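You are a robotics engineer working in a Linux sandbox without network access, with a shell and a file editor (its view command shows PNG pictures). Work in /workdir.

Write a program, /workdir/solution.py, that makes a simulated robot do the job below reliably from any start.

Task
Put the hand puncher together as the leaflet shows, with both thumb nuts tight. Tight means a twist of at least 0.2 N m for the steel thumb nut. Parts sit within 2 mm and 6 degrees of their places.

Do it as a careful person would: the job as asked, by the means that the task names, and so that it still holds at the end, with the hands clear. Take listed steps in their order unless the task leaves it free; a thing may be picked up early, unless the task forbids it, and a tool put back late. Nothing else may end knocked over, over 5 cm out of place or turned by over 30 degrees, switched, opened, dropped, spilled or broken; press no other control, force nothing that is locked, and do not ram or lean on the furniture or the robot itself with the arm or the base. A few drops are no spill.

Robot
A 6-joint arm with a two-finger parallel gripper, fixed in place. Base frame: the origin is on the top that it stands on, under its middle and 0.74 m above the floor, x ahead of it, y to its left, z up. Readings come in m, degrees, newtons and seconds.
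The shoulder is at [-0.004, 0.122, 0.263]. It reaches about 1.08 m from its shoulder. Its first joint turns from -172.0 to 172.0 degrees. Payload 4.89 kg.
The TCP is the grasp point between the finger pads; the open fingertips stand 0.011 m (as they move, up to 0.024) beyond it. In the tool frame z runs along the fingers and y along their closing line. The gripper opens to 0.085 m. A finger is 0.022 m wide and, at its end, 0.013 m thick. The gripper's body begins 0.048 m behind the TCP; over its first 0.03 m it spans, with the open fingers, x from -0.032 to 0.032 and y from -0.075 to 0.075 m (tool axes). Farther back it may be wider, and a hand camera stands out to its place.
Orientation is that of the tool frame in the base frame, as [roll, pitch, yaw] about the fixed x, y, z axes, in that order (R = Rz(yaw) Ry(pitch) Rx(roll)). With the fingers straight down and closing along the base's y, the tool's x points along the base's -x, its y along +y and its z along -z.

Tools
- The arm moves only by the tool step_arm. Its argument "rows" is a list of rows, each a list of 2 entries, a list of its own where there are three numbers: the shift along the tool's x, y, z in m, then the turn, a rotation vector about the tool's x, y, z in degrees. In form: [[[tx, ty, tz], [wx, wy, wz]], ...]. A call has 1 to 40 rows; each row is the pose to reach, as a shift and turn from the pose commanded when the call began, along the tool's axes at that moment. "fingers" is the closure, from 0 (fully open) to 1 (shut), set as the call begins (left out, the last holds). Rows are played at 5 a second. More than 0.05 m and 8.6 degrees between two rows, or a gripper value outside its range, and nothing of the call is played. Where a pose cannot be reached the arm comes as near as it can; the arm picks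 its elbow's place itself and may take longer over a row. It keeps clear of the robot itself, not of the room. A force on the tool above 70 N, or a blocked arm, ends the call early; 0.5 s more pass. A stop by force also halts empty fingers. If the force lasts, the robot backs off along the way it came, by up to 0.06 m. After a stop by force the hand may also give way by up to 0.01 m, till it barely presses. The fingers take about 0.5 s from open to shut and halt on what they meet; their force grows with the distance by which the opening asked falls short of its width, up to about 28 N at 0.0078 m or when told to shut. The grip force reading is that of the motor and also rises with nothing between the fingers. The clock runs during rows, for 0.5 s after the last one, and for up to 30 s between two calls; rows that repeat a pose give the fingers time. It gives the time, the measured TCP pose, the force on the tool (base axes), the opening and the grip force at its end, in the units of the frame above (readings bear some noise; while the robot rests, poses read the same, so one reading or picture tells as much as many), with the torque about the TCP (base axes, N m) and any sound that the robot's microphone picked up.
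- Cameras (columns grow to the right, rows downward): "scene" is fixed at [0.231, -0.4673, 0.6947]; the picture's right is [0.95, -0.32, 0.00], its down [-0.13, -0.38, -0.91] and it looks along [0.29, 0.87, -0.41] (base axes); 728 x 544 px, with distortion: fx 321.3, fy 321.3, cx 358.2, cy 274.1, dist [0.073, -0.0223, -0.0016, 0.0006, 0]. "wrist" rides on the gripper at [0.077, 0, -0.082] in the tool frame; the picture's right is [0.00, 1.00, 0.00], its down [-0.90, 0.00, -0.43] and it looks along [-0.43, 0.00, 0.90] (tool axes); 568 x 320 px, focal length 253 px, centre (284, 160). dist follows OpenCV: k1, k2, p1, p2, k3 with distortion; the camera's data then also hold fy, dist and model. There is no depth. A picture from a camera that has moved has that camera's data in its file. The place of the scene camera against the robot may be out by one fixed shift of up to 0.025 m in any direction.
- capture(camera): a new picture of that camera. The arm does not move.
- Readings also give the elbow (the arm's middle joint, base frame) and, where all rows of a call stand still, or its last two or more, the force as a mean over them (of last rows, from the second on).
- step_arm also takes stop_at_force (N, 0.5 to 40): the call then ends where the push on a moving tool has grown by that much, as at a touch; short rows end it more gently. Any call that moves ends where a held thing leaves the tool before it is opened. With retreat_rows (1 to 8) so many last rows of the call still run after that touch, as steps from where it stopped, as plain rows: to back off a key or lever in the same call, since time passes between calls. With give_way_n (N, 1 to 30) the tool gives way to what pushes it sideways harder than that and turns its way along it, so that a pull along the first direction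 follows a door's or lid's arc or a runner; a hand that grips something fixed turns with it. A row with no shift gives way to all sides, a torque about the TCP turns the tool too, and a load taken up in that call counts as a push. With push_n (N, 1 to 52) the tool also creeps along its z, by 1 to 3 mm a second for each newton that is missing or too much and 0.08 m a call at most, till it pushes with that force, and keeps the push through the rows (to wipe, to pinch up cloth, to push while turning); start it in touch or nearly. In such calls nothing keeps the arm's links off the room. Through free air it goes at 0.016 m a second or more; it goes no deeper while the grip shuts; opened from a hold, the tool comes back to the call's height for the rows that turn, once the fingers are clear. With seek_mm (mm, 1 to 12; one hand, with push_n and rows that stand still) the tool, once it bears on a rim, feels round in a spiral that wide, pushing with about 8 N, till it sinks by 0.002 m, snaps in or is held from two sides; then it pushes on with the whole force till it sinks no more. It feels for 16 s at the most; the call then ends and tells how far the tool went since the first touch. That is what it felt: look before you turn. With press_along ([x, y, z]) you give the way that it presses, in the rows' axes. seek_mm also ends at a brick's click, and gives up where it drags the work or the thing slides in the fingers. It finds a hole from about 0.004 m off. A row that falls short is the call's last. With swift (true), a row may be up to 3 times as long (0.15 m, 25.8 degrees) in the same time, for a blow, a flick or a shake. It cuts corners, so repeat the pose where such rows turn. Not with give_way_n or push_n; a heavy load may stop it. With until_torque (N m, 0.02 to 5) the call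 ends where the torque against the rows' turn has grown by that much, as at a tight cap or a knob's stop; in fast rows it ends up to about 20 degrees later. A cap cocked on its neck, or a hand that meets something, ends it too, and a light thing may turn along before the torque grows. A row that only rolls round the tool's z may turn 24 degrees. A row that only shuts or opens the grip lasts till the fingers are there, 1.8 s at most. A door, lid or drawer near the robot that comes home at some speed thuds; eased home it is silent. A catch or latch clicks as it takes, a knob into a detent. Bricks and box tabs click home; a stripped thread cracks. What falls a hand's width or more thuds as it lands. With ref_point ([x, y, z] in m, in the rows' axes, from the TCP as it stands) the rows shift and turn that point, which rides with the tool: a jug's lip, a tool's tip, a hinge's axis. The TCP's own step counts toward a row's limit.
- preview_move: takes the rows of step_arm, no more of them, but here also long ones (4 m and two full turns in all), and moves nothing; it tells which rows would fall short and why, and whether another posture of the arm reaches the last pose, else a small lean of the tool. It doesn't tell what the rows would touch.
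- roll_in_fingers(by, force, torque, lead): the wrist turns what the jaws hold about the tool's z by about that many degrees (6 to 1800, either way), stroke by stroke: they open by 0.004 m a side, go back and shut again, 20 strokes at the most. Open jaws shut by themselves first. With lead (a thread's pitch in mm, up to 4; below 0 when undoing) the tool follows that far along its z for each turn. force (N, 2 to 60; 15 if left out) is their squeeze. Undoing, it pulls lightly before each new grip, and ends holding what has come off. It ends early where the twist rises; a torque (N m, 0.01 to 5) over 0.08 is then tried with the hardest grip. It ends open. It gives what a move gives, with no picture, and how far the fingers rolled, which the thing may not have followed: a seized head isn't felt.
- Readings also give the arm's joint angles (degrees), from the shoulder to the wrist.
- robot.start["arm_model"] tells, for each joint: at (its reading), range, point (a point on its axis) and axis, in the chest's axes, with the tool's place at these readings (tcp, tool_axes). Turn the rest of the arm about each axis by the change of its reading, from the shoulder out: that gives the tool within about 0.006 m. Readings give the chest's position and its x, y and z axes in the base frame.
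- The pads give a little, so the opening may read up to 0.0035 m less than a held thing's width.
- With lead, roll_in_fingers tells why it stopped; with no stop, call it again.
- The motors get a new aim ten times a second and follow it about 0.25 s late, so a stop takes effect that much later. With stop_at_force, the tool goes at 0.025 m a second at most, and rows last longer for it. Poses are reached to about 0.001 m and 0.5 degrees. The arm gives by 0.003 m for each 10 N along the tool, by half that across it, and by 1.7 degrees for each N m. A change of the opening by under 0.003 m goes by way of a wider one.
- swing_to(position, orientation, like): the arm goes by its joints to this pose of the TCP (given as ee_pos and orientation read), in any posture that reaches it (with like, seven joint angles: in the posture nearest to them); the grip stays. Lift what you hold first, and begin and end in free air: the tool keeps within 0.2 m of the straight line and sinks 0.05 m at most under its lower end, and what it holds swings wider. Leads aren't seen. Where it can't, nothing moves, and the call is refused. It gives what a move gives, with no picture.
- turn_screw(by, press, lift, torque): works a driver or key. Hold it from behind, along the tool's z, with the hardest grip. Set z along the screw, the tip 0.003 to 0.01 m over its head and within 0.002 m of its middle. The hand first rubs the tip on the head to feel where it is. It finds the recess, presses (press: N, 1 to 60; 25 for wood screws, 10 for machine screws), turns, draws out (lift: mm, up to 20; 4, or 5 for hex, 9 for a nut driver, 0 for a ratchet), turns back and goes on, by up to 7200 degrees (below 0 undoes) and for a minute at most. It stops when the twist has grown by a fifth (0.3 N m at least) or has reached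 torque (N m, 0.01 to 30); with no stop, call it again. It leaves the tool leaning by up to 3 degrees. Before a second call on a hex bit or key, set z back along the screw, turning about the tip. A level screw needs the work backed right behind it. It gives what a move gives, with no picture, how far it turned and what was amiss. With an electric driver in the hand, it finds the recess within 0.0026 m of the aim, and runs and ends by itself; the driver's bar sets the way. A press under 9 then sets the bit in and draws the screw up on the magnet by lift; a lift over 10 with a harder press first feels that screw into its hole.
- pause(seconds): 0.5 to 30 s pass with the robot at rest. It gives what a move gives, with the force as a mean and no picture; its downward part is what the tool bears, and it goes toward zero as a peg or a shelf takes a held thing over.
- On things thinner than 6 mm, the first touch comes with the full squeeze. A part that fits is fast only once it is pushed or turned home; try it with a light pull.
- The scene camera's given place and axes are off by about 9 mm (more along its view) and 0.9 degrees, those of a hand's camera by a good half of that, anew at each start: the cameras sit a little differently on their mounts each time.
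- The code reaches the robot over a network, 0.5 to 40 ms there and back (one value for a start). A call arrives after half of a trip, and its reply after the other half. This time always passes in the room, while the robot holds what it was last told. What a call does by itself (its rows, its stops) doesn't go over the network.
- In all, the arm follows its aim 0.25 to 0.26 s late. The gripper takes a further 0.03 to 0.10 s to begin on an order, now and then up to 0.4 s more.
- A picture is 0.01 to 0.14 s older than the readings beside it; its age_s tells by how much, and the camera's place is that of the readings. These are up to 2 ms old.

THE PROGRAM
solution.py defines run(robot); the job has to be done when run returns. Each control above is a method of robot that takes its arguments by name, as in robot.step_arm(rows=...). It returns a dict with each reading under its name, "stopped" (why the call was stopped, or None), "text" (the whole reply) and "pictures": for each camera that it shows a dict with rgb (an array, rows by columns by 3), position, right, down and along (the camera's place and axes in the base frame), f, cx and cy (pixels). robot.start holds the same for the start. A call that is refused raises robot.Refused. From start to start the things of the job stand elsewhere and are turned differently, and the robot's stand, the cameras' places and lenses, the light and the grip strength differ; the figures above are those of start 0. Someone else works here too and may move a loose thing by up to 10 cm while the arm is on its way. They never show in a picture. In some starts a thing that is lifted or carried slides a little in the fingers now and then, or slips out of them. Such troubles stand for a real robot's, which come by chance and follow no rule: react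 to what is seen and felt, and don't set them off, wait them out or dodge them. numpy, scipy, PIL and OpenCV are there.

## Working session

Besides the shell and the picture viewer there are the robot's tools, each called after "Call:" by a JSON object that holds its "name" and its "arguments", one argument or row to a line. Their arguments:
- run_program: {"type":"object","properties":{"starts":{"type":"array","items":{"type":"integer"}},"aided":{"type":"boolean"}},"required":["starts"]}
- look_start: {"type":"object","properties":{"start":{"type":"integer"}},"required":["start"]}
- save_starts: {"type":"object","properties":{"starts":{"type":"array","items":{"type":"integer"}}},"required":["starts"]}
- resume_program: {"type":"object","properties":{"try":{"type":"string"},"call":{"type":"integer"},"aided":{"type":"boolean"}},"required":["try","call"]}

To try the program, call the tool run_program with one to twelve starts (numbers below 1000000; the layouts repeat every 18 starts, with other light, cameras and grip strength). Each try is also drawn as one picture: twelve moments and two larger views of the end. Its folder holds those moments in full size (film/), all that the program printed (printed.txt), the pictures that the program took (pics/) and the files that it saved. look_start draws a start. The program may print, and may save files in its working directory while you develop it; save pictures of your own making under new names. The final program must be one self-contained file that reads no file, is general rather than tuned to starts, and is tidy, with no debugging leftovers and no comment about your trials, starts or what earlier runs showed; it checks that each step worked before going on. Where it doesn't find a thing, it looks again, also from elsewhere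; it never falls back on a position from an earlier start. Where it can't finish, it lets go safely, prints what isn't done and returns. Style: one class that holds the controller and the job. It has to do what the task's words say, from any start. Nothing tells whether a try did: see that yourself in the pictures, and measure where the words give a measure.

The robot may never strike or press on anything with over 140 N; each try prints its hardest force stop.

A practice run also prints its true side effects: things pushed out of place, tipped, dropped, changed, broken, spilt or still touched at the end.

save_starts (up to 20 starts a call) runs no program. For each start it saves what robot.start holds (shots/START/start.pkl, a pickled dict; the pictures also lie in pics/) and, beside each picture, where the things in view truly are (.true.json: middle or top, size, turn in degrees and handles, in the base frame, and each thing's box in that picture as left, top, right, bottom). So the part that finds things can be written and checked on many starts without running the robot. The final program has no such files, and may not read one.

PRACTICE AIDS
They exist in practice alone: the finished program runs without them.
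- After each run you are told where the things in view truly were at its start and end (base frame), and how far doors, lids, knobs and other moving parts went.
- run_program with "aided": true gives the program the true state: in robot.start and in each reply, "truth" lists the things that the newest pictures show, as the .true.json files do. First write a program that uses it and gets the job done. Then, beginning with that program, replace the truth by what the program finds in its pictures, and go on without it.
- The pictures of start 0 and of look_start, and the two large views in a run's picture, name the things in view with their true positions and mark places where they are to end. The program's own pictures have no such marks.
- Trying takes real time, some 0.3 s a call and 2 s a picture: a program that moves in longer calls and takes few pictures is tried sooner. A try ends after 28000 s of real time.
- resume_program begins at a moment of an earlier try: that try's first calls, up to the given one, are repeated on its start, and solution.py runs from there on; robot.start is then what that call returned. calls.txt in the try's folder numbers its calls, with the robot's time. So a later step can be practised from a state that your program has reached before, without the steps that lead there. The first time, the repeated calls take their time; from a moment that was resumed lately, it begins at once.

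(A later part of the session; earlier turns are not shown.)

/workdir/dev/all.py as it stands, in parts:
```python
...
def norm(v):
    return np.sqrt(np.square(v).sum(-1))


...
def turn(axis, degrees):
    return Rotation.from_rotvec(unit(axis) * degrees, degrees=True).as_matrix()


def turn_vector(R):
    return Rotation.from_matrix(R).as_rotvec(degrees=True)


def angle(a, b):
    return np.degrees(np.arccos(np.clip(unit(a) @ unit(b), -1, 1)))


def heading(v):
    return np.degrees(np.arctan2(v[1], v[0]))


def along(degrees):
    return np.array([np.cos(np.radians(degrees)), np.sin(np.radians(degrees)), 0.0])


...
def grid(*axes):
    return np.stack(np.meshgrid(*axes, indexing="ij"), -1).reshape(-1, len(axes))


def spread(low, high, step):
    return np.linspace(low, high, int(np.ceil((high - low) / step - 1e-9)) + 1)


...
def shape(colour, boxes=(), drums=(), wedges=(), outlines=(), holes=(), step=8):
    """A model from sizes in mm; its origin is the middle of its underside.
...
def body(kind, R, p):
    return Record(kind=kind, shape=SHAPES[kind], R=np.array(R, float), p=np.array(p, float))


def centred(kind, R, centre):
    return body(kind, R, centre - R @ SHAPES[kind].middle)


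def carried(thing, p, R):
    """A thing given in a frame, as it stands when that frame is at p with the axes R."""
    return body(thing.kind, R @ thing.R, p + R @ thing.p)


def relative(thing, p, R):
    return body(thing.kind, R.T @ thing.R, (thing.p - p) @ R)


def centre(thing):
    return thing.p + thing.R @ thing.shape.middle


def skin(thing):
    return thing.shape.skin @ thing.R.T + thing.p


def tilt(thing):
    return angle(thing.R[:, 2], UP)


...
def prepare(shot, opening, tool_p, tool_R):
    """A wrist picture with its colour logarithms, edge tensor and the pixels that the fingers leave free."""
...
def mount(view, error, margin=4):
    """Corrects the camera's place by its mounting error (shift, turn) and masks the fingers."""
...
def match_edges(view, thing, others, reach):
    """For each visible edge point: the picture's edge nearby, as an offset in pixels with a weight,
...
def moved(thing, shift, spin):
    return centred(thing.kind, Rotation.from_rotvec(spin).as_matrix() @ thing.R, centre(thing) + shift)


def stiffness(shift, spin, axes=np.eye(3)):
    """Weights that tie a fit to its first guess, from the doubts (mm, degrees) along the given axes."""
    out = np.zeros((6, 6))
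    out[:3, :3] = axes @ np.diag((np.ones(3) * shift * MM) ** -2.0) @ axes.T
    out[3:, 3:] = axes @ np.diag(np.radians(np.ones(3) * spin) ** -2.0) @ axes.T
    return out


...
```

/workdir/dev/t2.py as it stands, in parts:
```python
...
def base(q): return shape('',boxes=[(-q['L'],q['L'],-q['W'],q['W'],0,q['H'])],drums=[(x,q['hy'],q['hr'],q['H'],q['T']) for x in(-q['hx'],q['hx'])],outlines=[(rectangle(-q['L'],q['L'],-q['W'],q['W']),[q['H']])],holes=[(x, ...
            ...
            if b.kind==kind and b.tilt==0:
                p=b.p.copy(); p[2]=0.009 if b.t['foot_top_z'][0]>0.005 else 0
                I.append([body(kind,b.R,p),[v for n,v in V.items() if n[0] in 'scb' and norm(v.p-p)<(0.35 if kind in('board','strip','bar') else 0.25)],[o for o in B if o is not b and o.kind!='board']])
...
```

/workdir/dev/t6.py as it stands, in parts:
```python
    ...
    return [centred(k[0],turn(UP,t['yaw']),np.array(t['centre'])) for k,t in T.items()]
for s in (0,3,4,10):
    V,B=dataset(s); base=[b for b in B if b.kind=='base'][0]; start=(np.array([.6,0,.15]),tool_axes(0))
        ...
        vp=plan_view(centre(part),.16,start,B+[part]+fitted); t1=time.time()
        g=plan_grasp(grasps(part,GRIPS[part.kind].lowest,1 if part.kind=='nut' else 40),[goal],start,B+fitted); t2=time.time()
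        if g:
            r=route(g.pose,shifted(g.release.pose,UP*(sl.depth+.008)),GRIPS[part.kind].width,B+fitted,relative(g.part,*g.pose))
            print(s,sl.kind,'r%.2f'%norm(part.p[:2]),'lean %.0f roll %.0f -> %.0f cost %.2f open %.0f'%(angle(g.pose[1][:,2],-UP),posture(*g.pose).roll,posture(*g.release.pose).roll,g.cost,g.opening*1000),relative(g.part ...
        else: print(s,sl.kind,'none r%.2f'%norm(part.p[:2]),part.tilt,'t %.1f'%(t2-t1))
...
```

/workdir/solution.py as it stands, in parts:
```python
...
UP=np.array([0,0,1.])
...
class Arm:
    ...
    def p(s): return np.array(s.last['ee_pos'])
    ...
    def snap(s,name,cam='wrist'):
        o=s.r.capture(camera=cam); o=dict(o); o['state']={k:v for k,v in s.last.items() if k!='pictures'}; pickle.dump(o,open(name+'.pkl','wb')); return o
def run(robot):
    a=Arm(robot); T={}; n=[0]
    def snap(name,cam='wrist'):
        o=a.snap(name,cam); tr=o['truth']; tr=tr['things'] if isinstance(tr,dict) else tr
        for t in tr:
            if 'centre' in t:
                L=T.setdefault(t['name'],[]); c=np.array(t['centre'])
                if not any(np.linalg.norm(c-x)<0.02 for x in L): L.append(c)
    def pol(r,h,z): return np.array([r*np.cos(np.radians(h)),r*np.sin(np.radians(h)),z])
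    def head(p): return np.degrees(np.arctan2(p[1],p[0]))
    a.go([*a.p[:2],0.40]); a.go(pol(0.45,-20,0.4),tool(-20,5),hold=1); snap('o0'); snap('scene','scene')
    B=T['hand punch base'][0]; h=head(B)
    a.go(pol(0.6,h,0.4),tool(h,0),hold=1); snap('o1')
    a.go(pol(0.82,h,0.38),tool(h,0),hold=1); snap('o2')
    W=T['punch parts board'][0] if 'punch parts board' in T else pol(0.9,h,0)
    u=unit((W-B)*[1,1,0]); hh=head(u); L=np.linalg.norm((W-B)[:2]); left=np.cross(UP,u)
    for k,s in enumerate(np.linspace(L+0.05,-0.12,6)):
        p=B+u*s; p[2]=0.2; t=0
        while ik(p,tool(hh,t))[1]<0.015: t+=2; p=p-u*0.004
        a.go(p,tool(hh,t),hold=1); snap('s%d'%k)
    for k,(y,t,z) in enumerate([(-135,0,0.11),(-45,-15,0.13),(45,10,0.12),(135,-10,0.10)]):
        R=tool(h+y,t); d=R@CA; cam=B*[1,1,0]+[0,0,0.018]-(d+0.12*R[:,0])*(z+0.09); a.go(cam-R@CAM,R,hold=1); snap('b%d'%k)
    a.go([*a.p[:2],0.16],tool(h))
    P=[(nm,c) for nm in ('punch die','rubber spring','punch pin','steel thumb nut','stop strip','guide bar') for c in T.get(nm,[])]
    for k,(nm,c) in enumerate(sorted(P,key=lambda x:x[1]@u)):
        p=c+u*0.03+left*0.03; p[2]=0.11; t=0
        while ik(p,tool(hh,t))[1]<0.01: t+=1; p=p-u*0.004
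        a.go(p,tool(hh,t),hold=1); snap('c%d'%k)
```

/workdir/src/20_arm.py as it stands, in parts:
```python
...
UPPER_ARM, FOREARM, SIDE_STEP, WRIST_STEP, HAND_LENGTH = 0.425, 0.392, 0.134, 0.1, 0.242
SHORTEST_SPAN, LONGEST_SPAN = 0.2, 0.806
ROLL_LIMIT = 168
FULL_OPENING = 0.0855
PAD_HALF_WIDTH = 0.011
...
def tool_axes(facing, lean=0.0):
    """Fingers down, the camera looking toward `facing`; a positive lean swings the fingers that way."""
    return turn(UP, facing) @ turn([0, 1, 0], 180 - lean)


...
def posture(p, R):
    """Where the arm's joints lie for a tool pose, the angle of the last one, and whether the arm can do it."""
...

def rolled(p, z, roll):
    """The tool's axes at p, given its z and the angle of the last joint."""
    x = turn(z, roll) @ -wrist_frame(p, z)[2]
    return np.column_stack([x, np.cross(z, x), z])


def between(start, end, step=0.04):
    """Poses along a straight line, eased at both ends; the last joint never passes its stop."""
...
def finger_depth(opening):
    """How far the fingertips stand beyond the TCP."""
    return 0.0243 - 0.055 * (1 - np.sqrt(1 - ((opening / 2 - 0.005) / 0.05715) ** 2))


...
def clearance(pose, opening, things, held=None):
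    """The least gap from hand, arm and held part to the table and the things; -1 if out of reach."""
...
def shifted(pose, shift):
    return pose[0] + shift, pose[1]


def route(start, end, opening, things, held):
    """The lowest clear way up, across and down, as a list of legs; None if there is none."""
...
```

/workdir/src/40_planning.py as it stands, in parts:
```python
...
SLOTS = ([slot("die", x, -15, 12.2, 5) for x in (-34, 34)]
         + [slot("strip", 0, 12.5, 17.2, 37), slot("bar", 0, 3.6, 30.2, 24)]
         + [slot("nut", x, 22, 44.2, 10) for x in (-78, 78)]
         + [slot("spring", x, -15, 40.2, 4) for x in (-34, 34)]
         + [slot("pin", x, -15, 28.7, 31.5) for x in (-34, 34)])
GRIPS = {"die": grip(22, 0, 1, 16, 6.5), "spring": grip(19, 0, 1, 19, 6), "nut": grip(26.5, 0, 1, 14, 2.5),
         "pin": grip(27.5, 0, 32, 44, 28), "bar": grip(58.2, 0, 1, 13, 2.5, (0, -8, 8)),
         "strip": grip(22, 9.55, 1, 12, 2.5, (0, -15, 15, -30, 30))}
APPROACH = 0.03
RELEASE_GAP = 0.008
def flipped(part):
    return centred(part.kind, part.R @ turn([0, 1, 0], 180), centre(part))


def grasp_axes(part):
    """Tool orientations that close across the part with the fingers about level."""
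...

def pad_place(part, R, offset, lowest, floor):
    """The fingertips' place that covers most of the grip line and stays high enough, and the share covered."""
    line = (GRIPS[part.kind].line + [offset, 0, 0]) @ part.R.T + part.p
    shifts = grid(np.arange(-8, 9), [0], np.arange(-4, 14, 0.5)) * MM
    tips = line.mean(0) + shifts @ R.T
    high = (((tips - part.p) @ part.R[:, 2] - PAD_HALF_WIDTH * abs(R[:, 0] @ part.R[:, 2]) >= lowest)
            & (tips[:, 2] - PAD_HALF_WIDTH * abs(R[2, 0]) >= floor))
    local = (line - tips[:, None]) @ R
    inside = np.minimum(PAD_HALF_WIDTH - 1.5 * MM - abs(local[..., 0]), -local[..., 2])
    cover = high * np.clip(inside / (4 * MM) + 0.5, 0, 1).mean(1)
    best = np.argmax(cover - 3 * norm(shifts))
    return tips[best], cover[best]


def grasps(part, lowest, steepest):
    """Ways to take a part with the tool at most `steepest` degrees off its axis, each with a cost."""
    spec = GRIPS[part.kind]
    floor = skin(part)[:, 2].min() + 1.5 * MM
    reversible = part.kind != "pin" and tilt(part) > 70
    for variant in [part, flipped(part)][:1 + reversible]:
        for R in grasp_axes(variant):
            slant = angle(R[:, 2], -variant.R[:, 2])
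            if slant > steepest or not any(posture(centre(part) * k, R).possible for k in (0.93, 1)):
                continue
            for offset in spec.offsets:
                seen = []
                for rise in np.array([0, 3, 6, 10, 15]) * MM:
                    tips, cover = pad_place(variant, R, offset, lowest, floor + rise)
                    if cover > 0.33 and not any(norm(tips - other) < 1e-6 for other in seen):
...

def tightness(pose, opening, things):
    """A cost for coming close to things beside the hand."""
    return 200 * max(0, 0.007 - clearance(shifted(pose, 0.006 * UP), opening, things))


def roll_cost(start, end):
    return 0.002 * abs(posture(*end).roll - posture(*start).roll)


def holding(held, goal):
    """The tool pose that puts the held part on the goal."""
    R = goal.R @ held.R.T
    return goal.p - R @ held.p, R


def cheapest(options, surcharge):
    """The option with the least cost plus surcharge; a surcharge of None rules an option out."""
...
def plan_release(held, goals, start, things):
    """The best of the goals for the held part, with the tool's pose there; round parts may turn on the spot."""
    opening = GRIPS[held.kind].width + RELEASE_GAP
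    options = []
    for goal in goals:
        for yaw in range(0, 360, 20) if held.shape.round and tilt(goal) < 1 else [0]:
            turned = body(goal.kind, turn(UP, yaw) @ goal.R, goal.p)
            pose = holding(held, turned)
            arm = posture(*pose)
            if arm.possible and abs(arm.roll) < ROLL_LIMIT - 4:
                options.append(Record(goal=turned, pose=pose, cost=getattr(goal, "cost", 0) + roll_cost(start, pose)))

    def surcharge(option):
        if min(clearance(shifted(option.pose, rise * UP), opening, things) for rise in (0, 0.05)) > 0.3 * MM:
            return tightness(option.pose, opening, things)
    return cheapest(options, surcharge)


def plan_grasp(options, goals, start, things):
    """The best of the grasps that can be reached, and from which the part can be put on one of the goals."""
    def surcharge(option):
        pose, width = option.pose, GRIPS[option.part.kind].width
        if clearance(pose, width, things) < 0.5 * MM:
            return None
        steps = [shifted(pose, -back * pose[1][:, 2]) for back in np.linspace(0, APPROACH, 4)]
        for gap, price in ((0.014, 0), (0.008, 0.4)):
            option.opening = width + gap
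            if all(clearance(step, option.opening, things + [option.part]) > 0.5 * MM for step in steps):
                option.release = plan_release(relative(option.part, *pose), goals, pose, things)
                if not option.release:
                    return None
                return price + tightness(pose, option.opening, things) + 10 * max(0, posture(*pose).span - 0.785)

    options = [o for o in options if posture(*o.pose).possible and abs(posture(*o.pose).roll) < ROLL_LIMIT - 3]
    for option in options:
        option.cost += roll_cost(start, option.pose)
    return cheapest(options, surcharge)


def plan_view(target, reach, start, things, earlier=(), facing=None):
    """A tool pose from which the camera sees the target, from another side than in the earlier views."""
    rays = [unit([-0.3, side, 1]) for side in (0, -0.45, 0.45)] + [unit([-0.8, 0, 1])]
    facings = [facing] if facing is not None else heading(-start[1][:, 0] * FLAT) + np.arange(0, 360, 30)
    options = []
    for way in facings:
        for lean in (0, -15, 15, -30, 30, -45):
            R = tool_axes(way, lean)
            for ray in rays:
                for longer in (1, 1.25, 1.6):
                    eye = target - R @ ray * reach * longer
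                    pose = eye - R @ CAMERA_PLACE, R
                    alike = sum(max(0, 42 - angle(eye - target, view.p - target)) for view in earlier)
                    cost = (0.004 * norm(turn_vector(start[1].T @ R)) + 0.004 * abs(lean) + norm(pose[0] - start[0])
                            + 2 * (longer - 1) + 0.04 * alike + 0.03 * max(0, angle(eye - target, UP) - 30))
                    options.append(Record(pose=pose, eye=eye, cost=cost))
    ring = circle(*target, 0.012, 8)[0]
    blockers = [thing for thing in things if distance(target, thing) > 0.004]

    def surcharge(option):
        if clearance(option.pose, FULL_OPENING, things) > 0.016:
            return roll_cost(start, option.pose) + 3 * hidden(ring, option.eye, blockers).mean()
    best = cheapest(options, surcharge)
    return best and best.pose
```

```bash
cd /workdir && python - <<'E'
import re
s=open('src/40_planning.py').read()
a=s.index('def pad_place'); b=s.index('def tightness')
s=s[:a]+'''def pad_place(part, R, offset, lowest, floor):
    """The fingertips' place that covers most of the grip line and stays high enough, and the share covered."""
    line = (GRIPS[part.kind].line + [offset, 0, 0]) @ part.R.T + part.p
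    shifts = grid(np.arange(-8, 9), [0], np.arange(-4, 14, 0.5)) * MM
    tips = line.mean(0) + shifts @ R.T
    high = (((tips - part.p) @ part.R[:, 2] - PAD_HALF_WIDTH * abs(R[:, 0] @ part.R[:, 2]) >= lowest - 1e-6)
            & (tips[:, 2] - PAD_HALF_WIDTH * abs(R[2, 0]) >= floor))
    local = (line - tips[:, None]) @ R
    inside = np.minimum(PAD_HALF_WIDTH - 1.5 * MM - abs(local[..., 0]), -local[..., 2])
    cover = high * np.clip(inside / (4 * MM) + 0.5, 0, 1).mean(1)
    best = np.argmax(cover - abs(shifts) @ [12, 0, 3])
    return tips[best], cover[best]


def grasp_options(part, steepest):
    """Ways to take a part with the tool at most `steepest` degrees off its axis, each with a cost."""
    offsets = GRIPS[part.kind].offsets
    reversible = part.kind != "pin" and tilt(part) > 70
    for variant in [part, flipped(part)][:1 + reversible]:
        for R in grasp_axes(variant):
            slant = angle(R[:, 2], -variant.R[:, 2])
            if slant <= steepest:
                cost = 0.025 * slant + 0.008 * angle(R[:, 2], -UP) + 3 * abs(R[2, 1])
                for offset in offsets:
                    yield Record(part=variant, R=R, offset=offset, cost=cost + 0.6 * abs(offset) / max(offsets.max(), MM))


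'''+s[b:]
a=s.index('def plan_grasp'); b=s.index('def plan_view')
s=s[:a]+'''def plan_grasp(part, steepest, lowest, goals, start, things):
    """The best grasp that can be reached, and from which the part can be put on one of the goals."""
    width = GRIPS[part.kind].width
    floor = skin(part)[:, 2].min() + 1.5 * MM
    best_cover = pad_place(body(part.kind, np.eye(3), UP), tool_axes(0), 0, lowest, 0)[1]

    def surcharge(option):
        for rise in np.array([0, 2, 5, 9, 14]) * MM:
            tips, cover = pad_place(option.part, option.R, option.offset, lowest, floor + rise)
            pose = option.pose = tips - finger_depth(width) * option.R[:, 2], option.R
            if cover < 0.33 or not comfortable(pose):
                return None
            steps = [shifted(pose, -back * option.R[:, 2]) for back in np.linspace(0, APPROACH, 4)]
            for gap, price in ((0.014, 0), (0.008, 0.4)) if clearance(pose, width, things) > 0.5 * MM else ():
                option.opening = width + gap
                if all(clearance(step, option.opening, things + [option.part]) > 0.5 * MM for step in steps):
                    option.release = plan_release(relative(option.part, *pose), goals, pose, things)
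                    return option.release and (price + 3 * max(0, best_cover - cover) + roll_cost(start, pose)
                                               + tightness(pose, option.opening, things))
    return cheapest(grasp_options(part, steepest), surcharge)


'''+s[b:]
s=s.replace('''            arm = posture(*pose)
            if arm.possible and abs(arm.roll) < ROLL_LIMIT - 4:
''','''            if comfortable(pose):
''')
s=s.replace('''        if clearance(option.pose, FULL_OPENING, things) > 0.016:''','''        if comfortable(option.pose) and clearance(option.pose, FULL_OPENING, things) > 0.016:''')
open('src/40_planning.py','w').write(s)
s=open('src/20_arm.py').read()
s=s.replace("0.2, 0.806\nROLL_LIMIT = 168","0.18, 0.813\nROLL_LIMIT = 171")
s=s.replace('''def rolled(''','''def comfortable(pose):
    """Whether a pose leaves the arm room for small corrections and a lift."""
    arm = posture(*pose)
    return SHORTEST_SPAN + 0.03 < arm.span < LONGEST_SPAN - 0.013 and abs(arm.roll) < ROLL_LIMIT - 5


def rolled(''')
open('src/20_arm.py','w').write(s)
s=open('dev/t6.py').read()
s=s.replace("plan_grasp(grasps(part,GRIPS[part.kind].lowest,1 if part.kind=='nut' else 40),","plan_grasp(part,1 if part.kind=='nut' else 51,GRIPS[part.kind].lowest,")
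s=s.replace("(0,3,4,10)","(0,3)")
open('dev/t6.py','w').write(s)
E
cat > src/50_job.py <<'E'


# ---------------------------------------------------------------- the robot and its job

class Setback(Exception):
    """A step did not work as planned."""


class Assembler:
    def __init__(self, robot):
        self.robot = robot
        self.read(robot.start)
        self.mount_error = np.zeros(6)
        self.base = self.board = self.leaflet = None
        self.loose = []
        self.fitted = []
        self.held = None

    # ---- moving

    def read(self, reply):
        self.state = reply
        self.p = np.array(reply["ee_pos"])
        self.R = Rotation.from_euler("xyz", reply["orientation"], degrees=True).as_matrix()
        self.pose = self.p, self.R
        self.opening = reply["opening"]
        self.force = np.array(reply["ft_force"])
        return reply["stopped"]

    def play(self, poses, **options):
        """Passes through the poses; returns why the arm stopped early, if it did."""
        while poses:
            count = 40
            for k, (_, R) in enumerate(poses[:40]):
                if norm(turn_vector(self.R.T @ R)) > 150:
                    count = k + 1
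                    break
            rows = [[((p - self.p) @ self.R).tolist(), turn_vector(self.R.T @ R).tolist()] for p, R in poses[:count]]
            stopped = self.read(self.robot.step_arm(rows=rows, **options))
            if stopped:
                return stopped
            poses = poses[count:]

    def move(self, *legs):
        """Goes through free air along legs of (pose, step)."""
        poses, start = [], self.pose
        for end, step in legs:
            if norm(end[0] - start[0]) > 0.1 * MM or not np.allclose(end[1], start[1], atol=1e-3):
                poses += between(start, end, step)
                start = end
        stopped = self.play(poses + [start])
        if stopped:
            raise Setback(stopped)

    def travel(self, pose):
        legs = route(self.pose, pose, self.opening, self.things(), self.held)
        if not legs:
            raise Setback("no clear way for the arm")
        self.move(*legs)

    def settle(self, pose):
        for _ in range(4):
            if norm(pose[0] - self.p) < 0.3 * MM and norm(turn_vector(self.R.T @ pose[1])) < 0.25:
                return
            self.play(between(self.pose, pose, 0.004))

    def feel(self, shift, force, step=1.5 * MM):
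        """Shifts the tool until it meets something; tells whether it did."""
        shares = spread(0, 1, step / norm(shift))[1:]
        return bool(self.play([shifted(self.pose, t * shift) for t in shares], stop_at_force=force))

    def set_fingers(self, opening):
        self.play([self.pose] * 2, fingers=float(np.clip(1 - opening / FULL_OPENING, 0, 1)))

    # ---- looking

    def things(self, without=None):
        fitted = [carried(part, self.base.p, self.base.R) for part in self.fitted]
        return [t for t in [self.base, self.board, self.leaflet] + self.loose + fitted if t and t is not without]

    def look(self):
        view = prepare(self.robot.capture(camera="wrist")["pictures"]["wrist"], self.opening, self.p, self.R)
        mount(view, self.mount_error)
        return view

    def look_at(self, target, reach, earlier=(), facing=None):
        pose = plan_view(target, reach, self.pose, self.things(), earlier, facing)
        if not pose:
            raise Setback("no place to look from")
        self.travel(pose)
        return self.look()
E
cat > dev/exp1.py <<'E'

import pickle, time
np.set_printoptions(precision=2, suppress=True, linewidth=170)
NAMES={'hand punch base':'base','stop strip':'strip','guide bar':'bar','punch die':'die','rubber spring':'spring','punch pin':'pin','steel thumb nut':'nut','punch parts board':'board','leaflet':'leaflet'}
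class Tap:
    def __init__(s,r): s.r=r; s.start=r.start; s.Refused=r.Refused; s.n=0; s.state=r.start; s.T={}; s.truth=[]
    def __getattr__(s,name):
        def f(**kw):
            o=getattr(s.r,name)(**kw); s.n+=1
            if name=='capture':
                pickle.dump(dict(o,state={k:v for k,v in s.state.items() if k!='pictures'}),open('v%03d.pkl'%s.n,'wb')); s.truth=o.get('truth',[])
                for t in s.truth:
                    if t['name'] in NAMES: s.T[(NAMES[t['name']],tuple(np.round(t['centre'],2)))]=t
            elif 'ee_pos' in o: s.state=o
            return o
        return f
def calibrate(base,views):
    err=np.zeros(6); guess=base
    for reach in (12,10,8,6,4,3,2,1.5,1.2,1,1,1):
        N=np.zeros((12,12)); N[:6,:6]=RESTING; N[6:,6:]=stiffness([4,4,10],1)
        b=N@np.r_[centre(guess)-centre(base),np.radians(turn_vector(guess.R@base.R.T)),-err]
        for v in views:
            P,o,w,r=match_edges(v,base,[],reach)
            J=np.hstack([r,np.cross(P-centre(base),r),-r@v.R,-np.cross(P-v.p,r)@v.R]); N+=J.T*w@J; b+=J.T*w@o
        x=np.linalg.solve(N,b); base=moved(base,x[:3],x[3:6]); err=err+x[6:]
        for v in views: mount(v,err,0)
    return base,err
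def run(robot):
    tap=Tap(robot); a=Assembler(tap)
    def log(*x): print('#%d %.0fs'%(tap.n,a.state['time_s']),*x)
    def pol(r,h,z): return along(h)*r+z*UP
    a.move(((np.r_[a.p[:2],.4],a.R),.04),((pol(.45,-20,.4),tool_axes(-20,5)),.04)); a.look()
    h=heading([t for k,t in tap.T.items() if k[0]=='base'][0]['centre'])
    for r in (.6,.82): a.move(((pol(r,h,.39),tool_axes(h)),.04)); a.look()
    B=[centred(k[0],turn(UP,t['yaw']),np.array(t['centre'])) for k,t in tap.T.items()]
    for b in B:
        if b.kind in('base','board','leaflet'): b.p[2]=0; setattr(a,b.kind,b)
        else: b.p[2]=0 if b.p[2]<.004 else .009; a.loose.append(b)
    views=[a.look_at(a.base.p+.018*UP,.19,facing=h+y) for y in (-135,-45,45,135)]
    a.base,a.mount_error=calibrate(a.base,views); log('cal',a.mount_error[:3]*1000,a.base.p*1000)
    for sl in SLOTS:
        part=min([b for b in a.loose if b.kind==sl.kind],key=lambda b:norm(b.p)); spec=GRIPS[sl.kind]
        a.set_fingers(FULL_OPENING)
        views=[]
        for k in range(2): views.append(a.look_at(centre(part),.15 if part.shape.round else .2,views))
        tr=[t for t in tap.truth if NAMES.get(t['name'])==sl.kind]; t=min(tr,key=lambda t:norm(np.array(t['centre'])-centre(part)))
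        part.p[:2]=t['centre'][:2]; part.R=turn(UP,t['yaw'])
        others=a.things(part); f=fit(part,views,others,RESTING); log(sl.kind,'fit-truth',(f.p-part.p)*1000)
        goal=carried(sl,a.base.p,a.base.R)
        g=plan_grasp(f,1 if sl.kind=='nut' else 51,spec.lowest,[goal],a.pose,others)
        if not g: log('no grasp'); continue
        a.set_fingers(g.opening)
        pre=shifted(g.pose,-APPROACH*g.R[:,2]); a.travel(pre); a.settle(pre)
        hit=a.feel(APPROACH*g.R[:,2],6,.004); log(' approach',hit,(a.p-g.pose[0])*1000,'lean %.0f'%angle(g.R[:,2],-UP)); a.settle(g.pose)
        a.set_fingers(0); log(' shut',a.opening,a.state['grip_force'],a.force,(a.p-g.pose[0])*1000)
        a.loose=[b for b in a.loose if b is not part]; a.held=relative(g.part,*a.pose); a.held.p[1]=relative(g.part,*g.pose).p[1]
        if sl.kind in ('nut','strip','bar'): a.look()
        top=shifted(g.release.pose,(sl.depth+.006)*UP); a.travel(top); a.settle(top)
        v=a.look(); now=carried(a.held,*a.pose)
        f=fit(now,[v],[],stiffness([2,.2,2],[.5,3,.5],a.R),(3,2,1.5,1,1)); b=fit(a.base,[v],a.things(a.base)+[f],RESTING,(2,1.5,1,1))
        log(' inhand',(centre(f)-centre(now))@a.R*1000,turn_vector(f.R@now.R.T)@a.R,'base',(b.p-a.base.p)*1000,'open',a.opening,'F',a.force)
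        end=holding(a.held,g.release.goal); top=shifted(end,(sl.depth+.003)*UP); a.settle(top)
        for k in range(3):
            hit=a.feel((end[0][2]-.003-a.p[2])*UP,4,.001); log(' down',hit,(a.p-end[0])*1000,a.force,a.state['wrist_torque'])
            if sl.kind=='nut' or a.p[2]-end[0][2]<.0015 or k: break
            a.play([a.pose]*2,push_n=6,seek_mm=3,press_along=(-UP@a.R).tolist()); log(' seek',a.state['stopped'],(a.p-end[0])*1000,a.force,a.state['text'][-300:].replace('\n',' | '))
        if sl.kind=='nut':
            for k in range(4):
                a.read(tap.roll_in_fingers(by=1800,force=15,torque=0.3,lead=1.25)); tx=[l for l in a.state['text'].split('\n') if not l.startswith(('joint','chest','elbow','ee_pos','ft_force','time'))]
                log(' roll',a.state['stopped'],(a.p-end[0])*1000,a.force,tx); a.look(); log([t for t in tap.truth if 'nut' in t['name']])
                if k==0: print([x for x in a.state])
                if a.p[2]-end[0][2]<.0015: break
        a.set_fingers(spec.width+RELEASE_GAP); a.held=None
        a.move((shifted(a.pose,.04*UP),.01)); a.fitted.append(sl); a.look()
        t=min([t for t in tap.truth if NAMES.get(t['name'])==sl.kind],key=lambda t:norm(np.array(t['centre'])-centre(goal))); log(' truth',(t['centre']-centre(goal))@a.base.R*1000,t['tilt'],t['foot_top_z'])
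    a.move((shifted(a.pose,.1*UP),.03))
E
cd dev && python t6.py | cut -c1-120; cd .. && cat src/*.py dev/exp1.py > solution.py
```

```text
0 die r0.80 lean 5 roll -14 -> -11 cost 0.16 open 36 [-0.741  0.    31.464] 0.107 t 0.6 6.0 0.3
0 die r1.10 lean 40 roll -15 -> 72 cost 1.32 open 36 [13.464 -0.    30.507] 0.087 t 0.6 2.1 0.7
0 strip r0.94 lean 0 roll 1 -> -1 cost 0.00 open 36 [-0.     9.55  26.496] 0.104 t 0.4 0.1 0.4
0 bar r0.97 lean 5 roll 10 -> 2 cost 0.16 open 72 [ 0.61  -0.    22.644] 0.100 t 0.6 0.2 0.6
0 nut r0.69 lean 0 roll -13 -> -20 cost 0.00 open 40 [ 0.    -0.    26.224] 0.104 t 0.6 2.0 0.3
0 nut none r0.63 0 t 1.3
0 spring r0.58 lean 0 roll -15 -> -5 cost 0.00 open 33 [-0.     0.    30.129] 0.113 t 0.7 2.4 0.3
0 spring r0.68 lean 0 roll -17 -> -26 cost 0.00 open 33 [ 0.     0.    30.129] 0.113 t 0.6 1.5 0.2
0 pin r0.98 lean 5 roll -10 -> -19 cost 0.16 open 42 [ 3.312 -0.    53.507] 0.137 t 0.4 1.2 0.3
0 pin r0.86 lean 0 roll -10 -> -13 cost 0.00 open 42 [ 0.    -0.    53.652] 0.152 t 0.5 2.4 0.4
3 die r0.93 lean 0 roll -20 -> -12 cost 0.00 open 36 [ 0.     0.    30.496] 0.106 t 0.7 2.2 0.5
3 die r1.11 lean 50 roll 164 -> 6 cost 1.65 open 36 [-14.511   0.     29.96 ] 0.106 t 0.8 1.8 0.5
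3 strip r0.93 lean 0 roll -8 -> -40 cost 0.00 open 36 [-0.     9.55  26.496] 0.104 t 0.4 0.1 0.5
3 bar r0.97 lean 0 roll -9 -> -38 cost 0.00 open 72 [-0.    -0.    21.671] 0.099 t 0.4 0.1 0.4
3 nut r0.64 lean 0 roll -14 -> -6 cost 0.00 open 40 [ 0.    -0.    26.224] 0.104 t 0.4 2.2 0.2
3 nut none r0.78 0 t 1.2
3 spring r0.75 lean 0 roll 59 -> 53 cost 0.00 open 33 [ 0.     0.    30.129] 0.098 t 0.7 3.4 0.4
3 spring r0.65 lean 0 roll -16 -> -23 cost 0.00 open 33 [-0.    -0.    30.129] 0.113 t 0.9 1.9 0.3
3 pin r0.91 lean 0 roll -15 -> -11 cost 0.00 open 42 [ 0.     0.    53.652] 0.137 t 0.4 2.6 0.6
3 pin r0.64 lean 0 roll -8 -> -5 cost 0.00 open 42 [-0.    -0.    53.652] 0.137 t 1.0 2.2 0.2
```

```bash
cd /workdir && sed -i 's/0.18, 0.813/0.13, 0.813/; s/SHORTEST_SPAN + 0.03/SHORTEST_SPAN + 0.02/' src/20_arm.py && cat src/*.py dev/exp1.py > solution.py
```

```text
(no output)
```

Call:
{"name": "run_program", "arguments": {
  "starts": [4,6],
  "aided": true
}}

```text
start 4: the program ran to its end; ended at 736 s after 347 calls; force stops 0; side effects: none; picture: runs/008_start4/film.png
truly, at the start (base frame, m): hand punch base middle [0.493, 0.013, 0.027], turned -94.0 degrees; stop strip middle [0.88, 0.004, 0.016], turned 178.0 degrees; guide bar middle [0.985, -0.077, 0.016], turned 178.0 degrees; punch die middle [0.765, -0.207, 0.009], turned 43.0 degrees; rubber spring middle [0.797, -0.053, 0.019], turned 84.0 degrees; punch pin middle [0.792, 0.061, 0.033], turned 130.0 degrees; punch die middle [0.676, 0.121, 0.009], turned 46.0 degrees; rubber spring middle [1.027, 0.075, 0.01], turned -103.0 degrees; punch pin middle [0.65, -0.052, 0.024], turned 14.0 degrees; steel thumb nut middle [0.797, -0.149, 0.008], turned 170.0 degrees;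 steel thumb nut middle [0.623, -0.117, 0.008], turned -34.0 degrees
truly, at the end (base frame, m): hand punch base middle [0.492, 0.013, 0.027], turned -94.0 degrees; stop strip middle [0.506, 0.013, 0.025], turned -94.0 degrees; guide bar middle [0.496, 0.013, 0.038], turned -94.0 degrees; rubber spring middle [0.48, 0.048, 0.052], turned 85.0 degrees; punch pin middle [0.475, -0.02, 0.056], turned 126.0 degrees; rubber spring middle [0.476, -0.02, 0.052], turned -138.0 degrees; punch pin middle [0.48, 0.048, 0.056], turned 26.0 degrees; steel thumb nut middle [0.508, -0.067, 0.052], turned 141.0 degrees; steel thumb nut middle [0.623, -0.038, 0.008], turned -34.0 degrees; punch parts board middle [0.84, -0.002, 0.021], turned 178.0 degrees
truly, parts that move: plate cleaner flip lid turns from 0 (shut) to 140 (open) degrees: 125 at the start, 125 to 125 on the way, 125 at the end
topped in row 2: it sank and bears again, or is held from two sides; the commanded pose is now the measured one [-1.5  -0.37  1.69] [0.3 0.3 1.2] z of: [20.0, -330.0] | the tool went since the first touch: [-0.0019, -0.0003, -0.0024] | chest position: [0.0001, 0.0, 0.2631] | chest axes: [[1.0, 0.0, 0.0], [0.0, 1.0, 0.0], [0.0, 0.0, 1.0]] | stopped in row 2: it sank and bears again, or is held from two sides; the commanded pose is now the measured one
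#278 615s  down True [-1.6  -0.37  1.79] [-0.4 -0.1  0.8] [-0.01, 0.02, -0.02]
#281 619s  truth [-0.11 -1.22  1.79] 0 [0.042, 0.062]
#286 625s pin fit-truth [-0.67 -0.04 -0.  ]
#293 638s  approach False [-0.63  0.14  0.05] lean 0
#298 644s  shut 0.0276 31.2 [ 0.2 -0.5  0.2] [-0.13  0.24 -0.45]
#304 655s  inhand [-0.38  0.04  0.97] [-0.08  1.41  0.  ] base [-0.68 -0.74  0.  ] open 0.0276 F [ 1.  -0.1  0. ]
#309 666s  down True [-0.04 -0.23 12.2 ] [0.5 0.  0.6] [-0.01, 0.0, 0.03]
#310 672s  seek stopped in row 2: it sank and bears again, or is held from two sides; the commanded pose is now the measured one [-1.14  1.87  3.1 ] [-0.4 -0.2  0.5] ol's z of: [10.0, -330.0] | the tool went since the first touch: [-0.0009, 0.0017, 0.0] | chest position: [0.0001, 0.0, 0.2631] | chest axes: [[1.0, 0.0, 0.0], [0.0, 1.0, 0.0], [0.0, 0.0, 1.0]] | stopped in row 2: it sank and bears again, or is held from two sides; the commanded pose is now the measured one
#311 673s  down True [-1.04  1.97  3.1 ] [0.  0.1 1.8] [0.03, 0.0, 0.01]
#314 676s  truth [-1.35  0.14  3.  ] 0 [0.032, 0.081]
#319 685s pin fit-truth [-0.5  -0.27 -0.  ]
#326 699s  approach False [-0.1  -0.43  0.35] lean 0
#330 704s  shut 0.0276 31.6 [0.  0.1 0. ] [ 0.    0.07 -0.15]
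#336 716s  inhand [-1.01  0.08  1.53] [ 0.12  1.38 -0.  ] base [-0.85 -0.58 -0.  ] open 0.0276 F [-0.3  1.   0.1]
#341 723s  down True [ 0.97 -0.1  32.09] [-0.4  0.6  1.1] [-0.01, -0.01, 0.04]
#342 729s  seek stopped in row 2: it sank and bears again, or is held from two sides; the commanded pose is now the measured one [ 0.17 -0.4   3.39] [-0.5 -0.6  0.2] z of: [20.0, -320.0] | the tool went since the first touch: [-0.0005, -0.0002, -0.0098] | chest position: [0.0001, 0.0, 0.2631] | chest axes: [[1.0, 0.0, 0.0], [0.0, 1.0, 0.0], [0.0, 0.0, 1.0]] | stopped in row 2: it sank and bears again, or is held from two sides; the commanded pose is now the measured one
#343 730s  down True [ 0.17 -0.4   3.39] [-0.1 -0.5 -0.8] [-0.01, 0.01, -0.05]
#346 733s  truth [-0.17 -0.22  2.99] 1 [0.032, 0.081]

start 6: the program ran to its end; ended at 886 s after 345 calls; force stops 0; side effects: none; picture: runs/008_start6/film.png
truly, at the start (base frame, m): hand punch base middle [0.486, -0.025, 0.027], turned 122.0 degrees; stop strip middle [0.953, 0.035, 0.016], turned -178.0 degrees; guide bar middle [0.955, -0.043, 0.016], turned -178.0 degrees; punch die middle [0.908, -0.14, 0.009], turned -157.0 degrees; rubber spring middle [0.724, 0.054, 0.01], turned -43.0 degrees; punch pin middle [0.7, 0.105, 0.024], turned 149.0 degrees; punch die middle [1.101, 0.108, 0.009], turned -56.0 degrees; rubber spring middle [0.61, 0.088, 0.01], turned -105.0 degrees; punch pin middle [0.768, -0.117, 0.024], turned -179.0 degrees; steel thumb nut middle [0.642, 0.041, 0.008], turned -143.0 degrees; steel thumb nut middle [0.853, -0.154, 0.008], turned -90.0 degrees
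truly, at the end (base frame, m): hand punch base middle [0.484, -0.025, 0.027], turned 121.0 degrees; stop strip middle [0.474, -0.032, 0.025], turned 121.0 degrees; guide bar middle [0.481, -0.026, 0.038], turned 122.0 degrees; rubber spring middle [0.478, 0.013, 0.052], turned -56.0 degrees; punch pin middle [0.515, -0.046, 0.056], turned 121.0 degrees; rubber spring middle [0.514, -0.045, 0.052], turned -120.0 degrees; punch pin middle [0.478, 0.012, 0.086], turned -107.0 degrees; steel thumb nut middle [0.506, -0.103, 0.053], turned -81.0 degrees; steel thumb nut middle [0.425, 0.03, 0.053], turned 25.0 degrees
truly, parts that move: plate cleaner flip lid turns from 0 (shut) to 140 (open) degrees: 125 at the start, 125 to 125 on the way, 125 at the end
.5  0.3 -0.1]
#273 746s  down True [-0.13  0.31  4.49] [-0.1  0.8  0.2] [0.01, 0.01, -0.01]
#274 755s  seek stopped in row 2: it sank and bears again, or is held from two sides; the commanded pose is now the measured one [-0.93  1.61  1.49] [-0.7 -0.6  0.5] of: [130.0, -210.0] | the tool went since the first touch: [-0.0011, 0.0013, -0.0028] | chest position: [-0.0, -0.0001, 0.2628] | chest axes: [[1.0, 0.0, 0.0], [0.0, 1.0, 0.0], [0.0, 0.0, 1.0]] | stopped in row 2: it sank and bears again, or is held from two sides; the commanded pose is now the measured one
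#275 756s  down True [-0.93  1.61  1.49] [-0.1 -0.1 -0.2] [-0.02, -0.02, -0.04]
#278 759s  truth [1.3  0.42 1.79] 0 [0.042, 0.062]
#283 766s pin fit-truth [-0.03 -0.2  -0.  ]
#290 779s  approach False [ 0.53 -0.   -0.05] lean 0
#295 786s  shut 0.0275 30.5 [-0.2  0.3  0.1] [-0.27 -0.   -0.05]
#301 797s  inhand [-0.14 -0.11  1.65] [-0.14  1.11  0.  ] base [-0.97 -0.57 -0.  ] open 0.0275 F [-0.1  0.4 -0.6]
#306 804s  down True [ 0.43 -0.25 32.4 ] [-0.5 -0.5  1.1] [0.0, 0.0, -0.02]
#307 811s  seek stopped in row 2: it sank and bears again, or is held from two sides; the commanded pose is now the measured one [-0.27 -0.05  3.5 ] [-0.8  0.   1.2] of: [110.0, -240.0] | the tool went since the first touch: [-0.0007, 0.0003, -0.0287] | chest position: [-0.0, -0.0001, 0.2628] | chest axes: [[1.0, 0.0, 0.0], [0.0, 1.0, 0.0], [0.0, 0.0, 1.0]] | stopped in row 2: it sank and bears again, or is held from two sides; the commanded pose is now the measured one
#308 812s  down True [-0.17 -0.15  3.5 ] [-0.8 -0.6  0.8] [0.0, 0.0, 0.04]
#311 815s  truth [ 1.04 -0.19  3.  ] 0 [0.032, 0.081]
#316 823s pin fit-truth [0. 0. 0.]
#323 837s  approach False [-0.5   0.2  -0.15] lean 0
#328 844s  shut 0.0063 29.5 [ 0.1 -0.4 -0.5] [ 0.2   0.8  -0.75]
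#334 855s  inhand [-0.87 -0.   -0.44] [ 0.01 -0.82  0.  ] base [-1.67  0.15 -0.  ] open 0.0063 F [-0.1 -0.2 -0.8]
#339 862s  down True [ 0.24  0.11 33.29] [-0.8 -0.4  0.9] [0.0, -0.02, -0.01]
#340 879s  seek None [-2.26  0.31 31.89] [ 0.1 -2.1  6.6] 6, 0.0, 135.3, 145.8, 90.3, 56.8] | elbow: [0.1372, -0.0139, 0.6819] | joints allow a turn about the tool's z of: [110.0, -230.0] | the tool went since the first touch: [-0.0024, 0.0002, -0.0011] | chest position: [-0.0, -0.0001, 0.2628] | chest axes: [[1.0, 0.0, 0.0001], [0.0, 1.0, 0.0], [-0.0001, 0.0, 1.0]]
#341 880s  down True [-2.16  0.61 32.09] [-0.3  0.4  1.6] [-0.02, 0.0, 0.0]
#344 884s  truth [ 1.49  2.64 32.99] 180 [0.062, 0.111]
```

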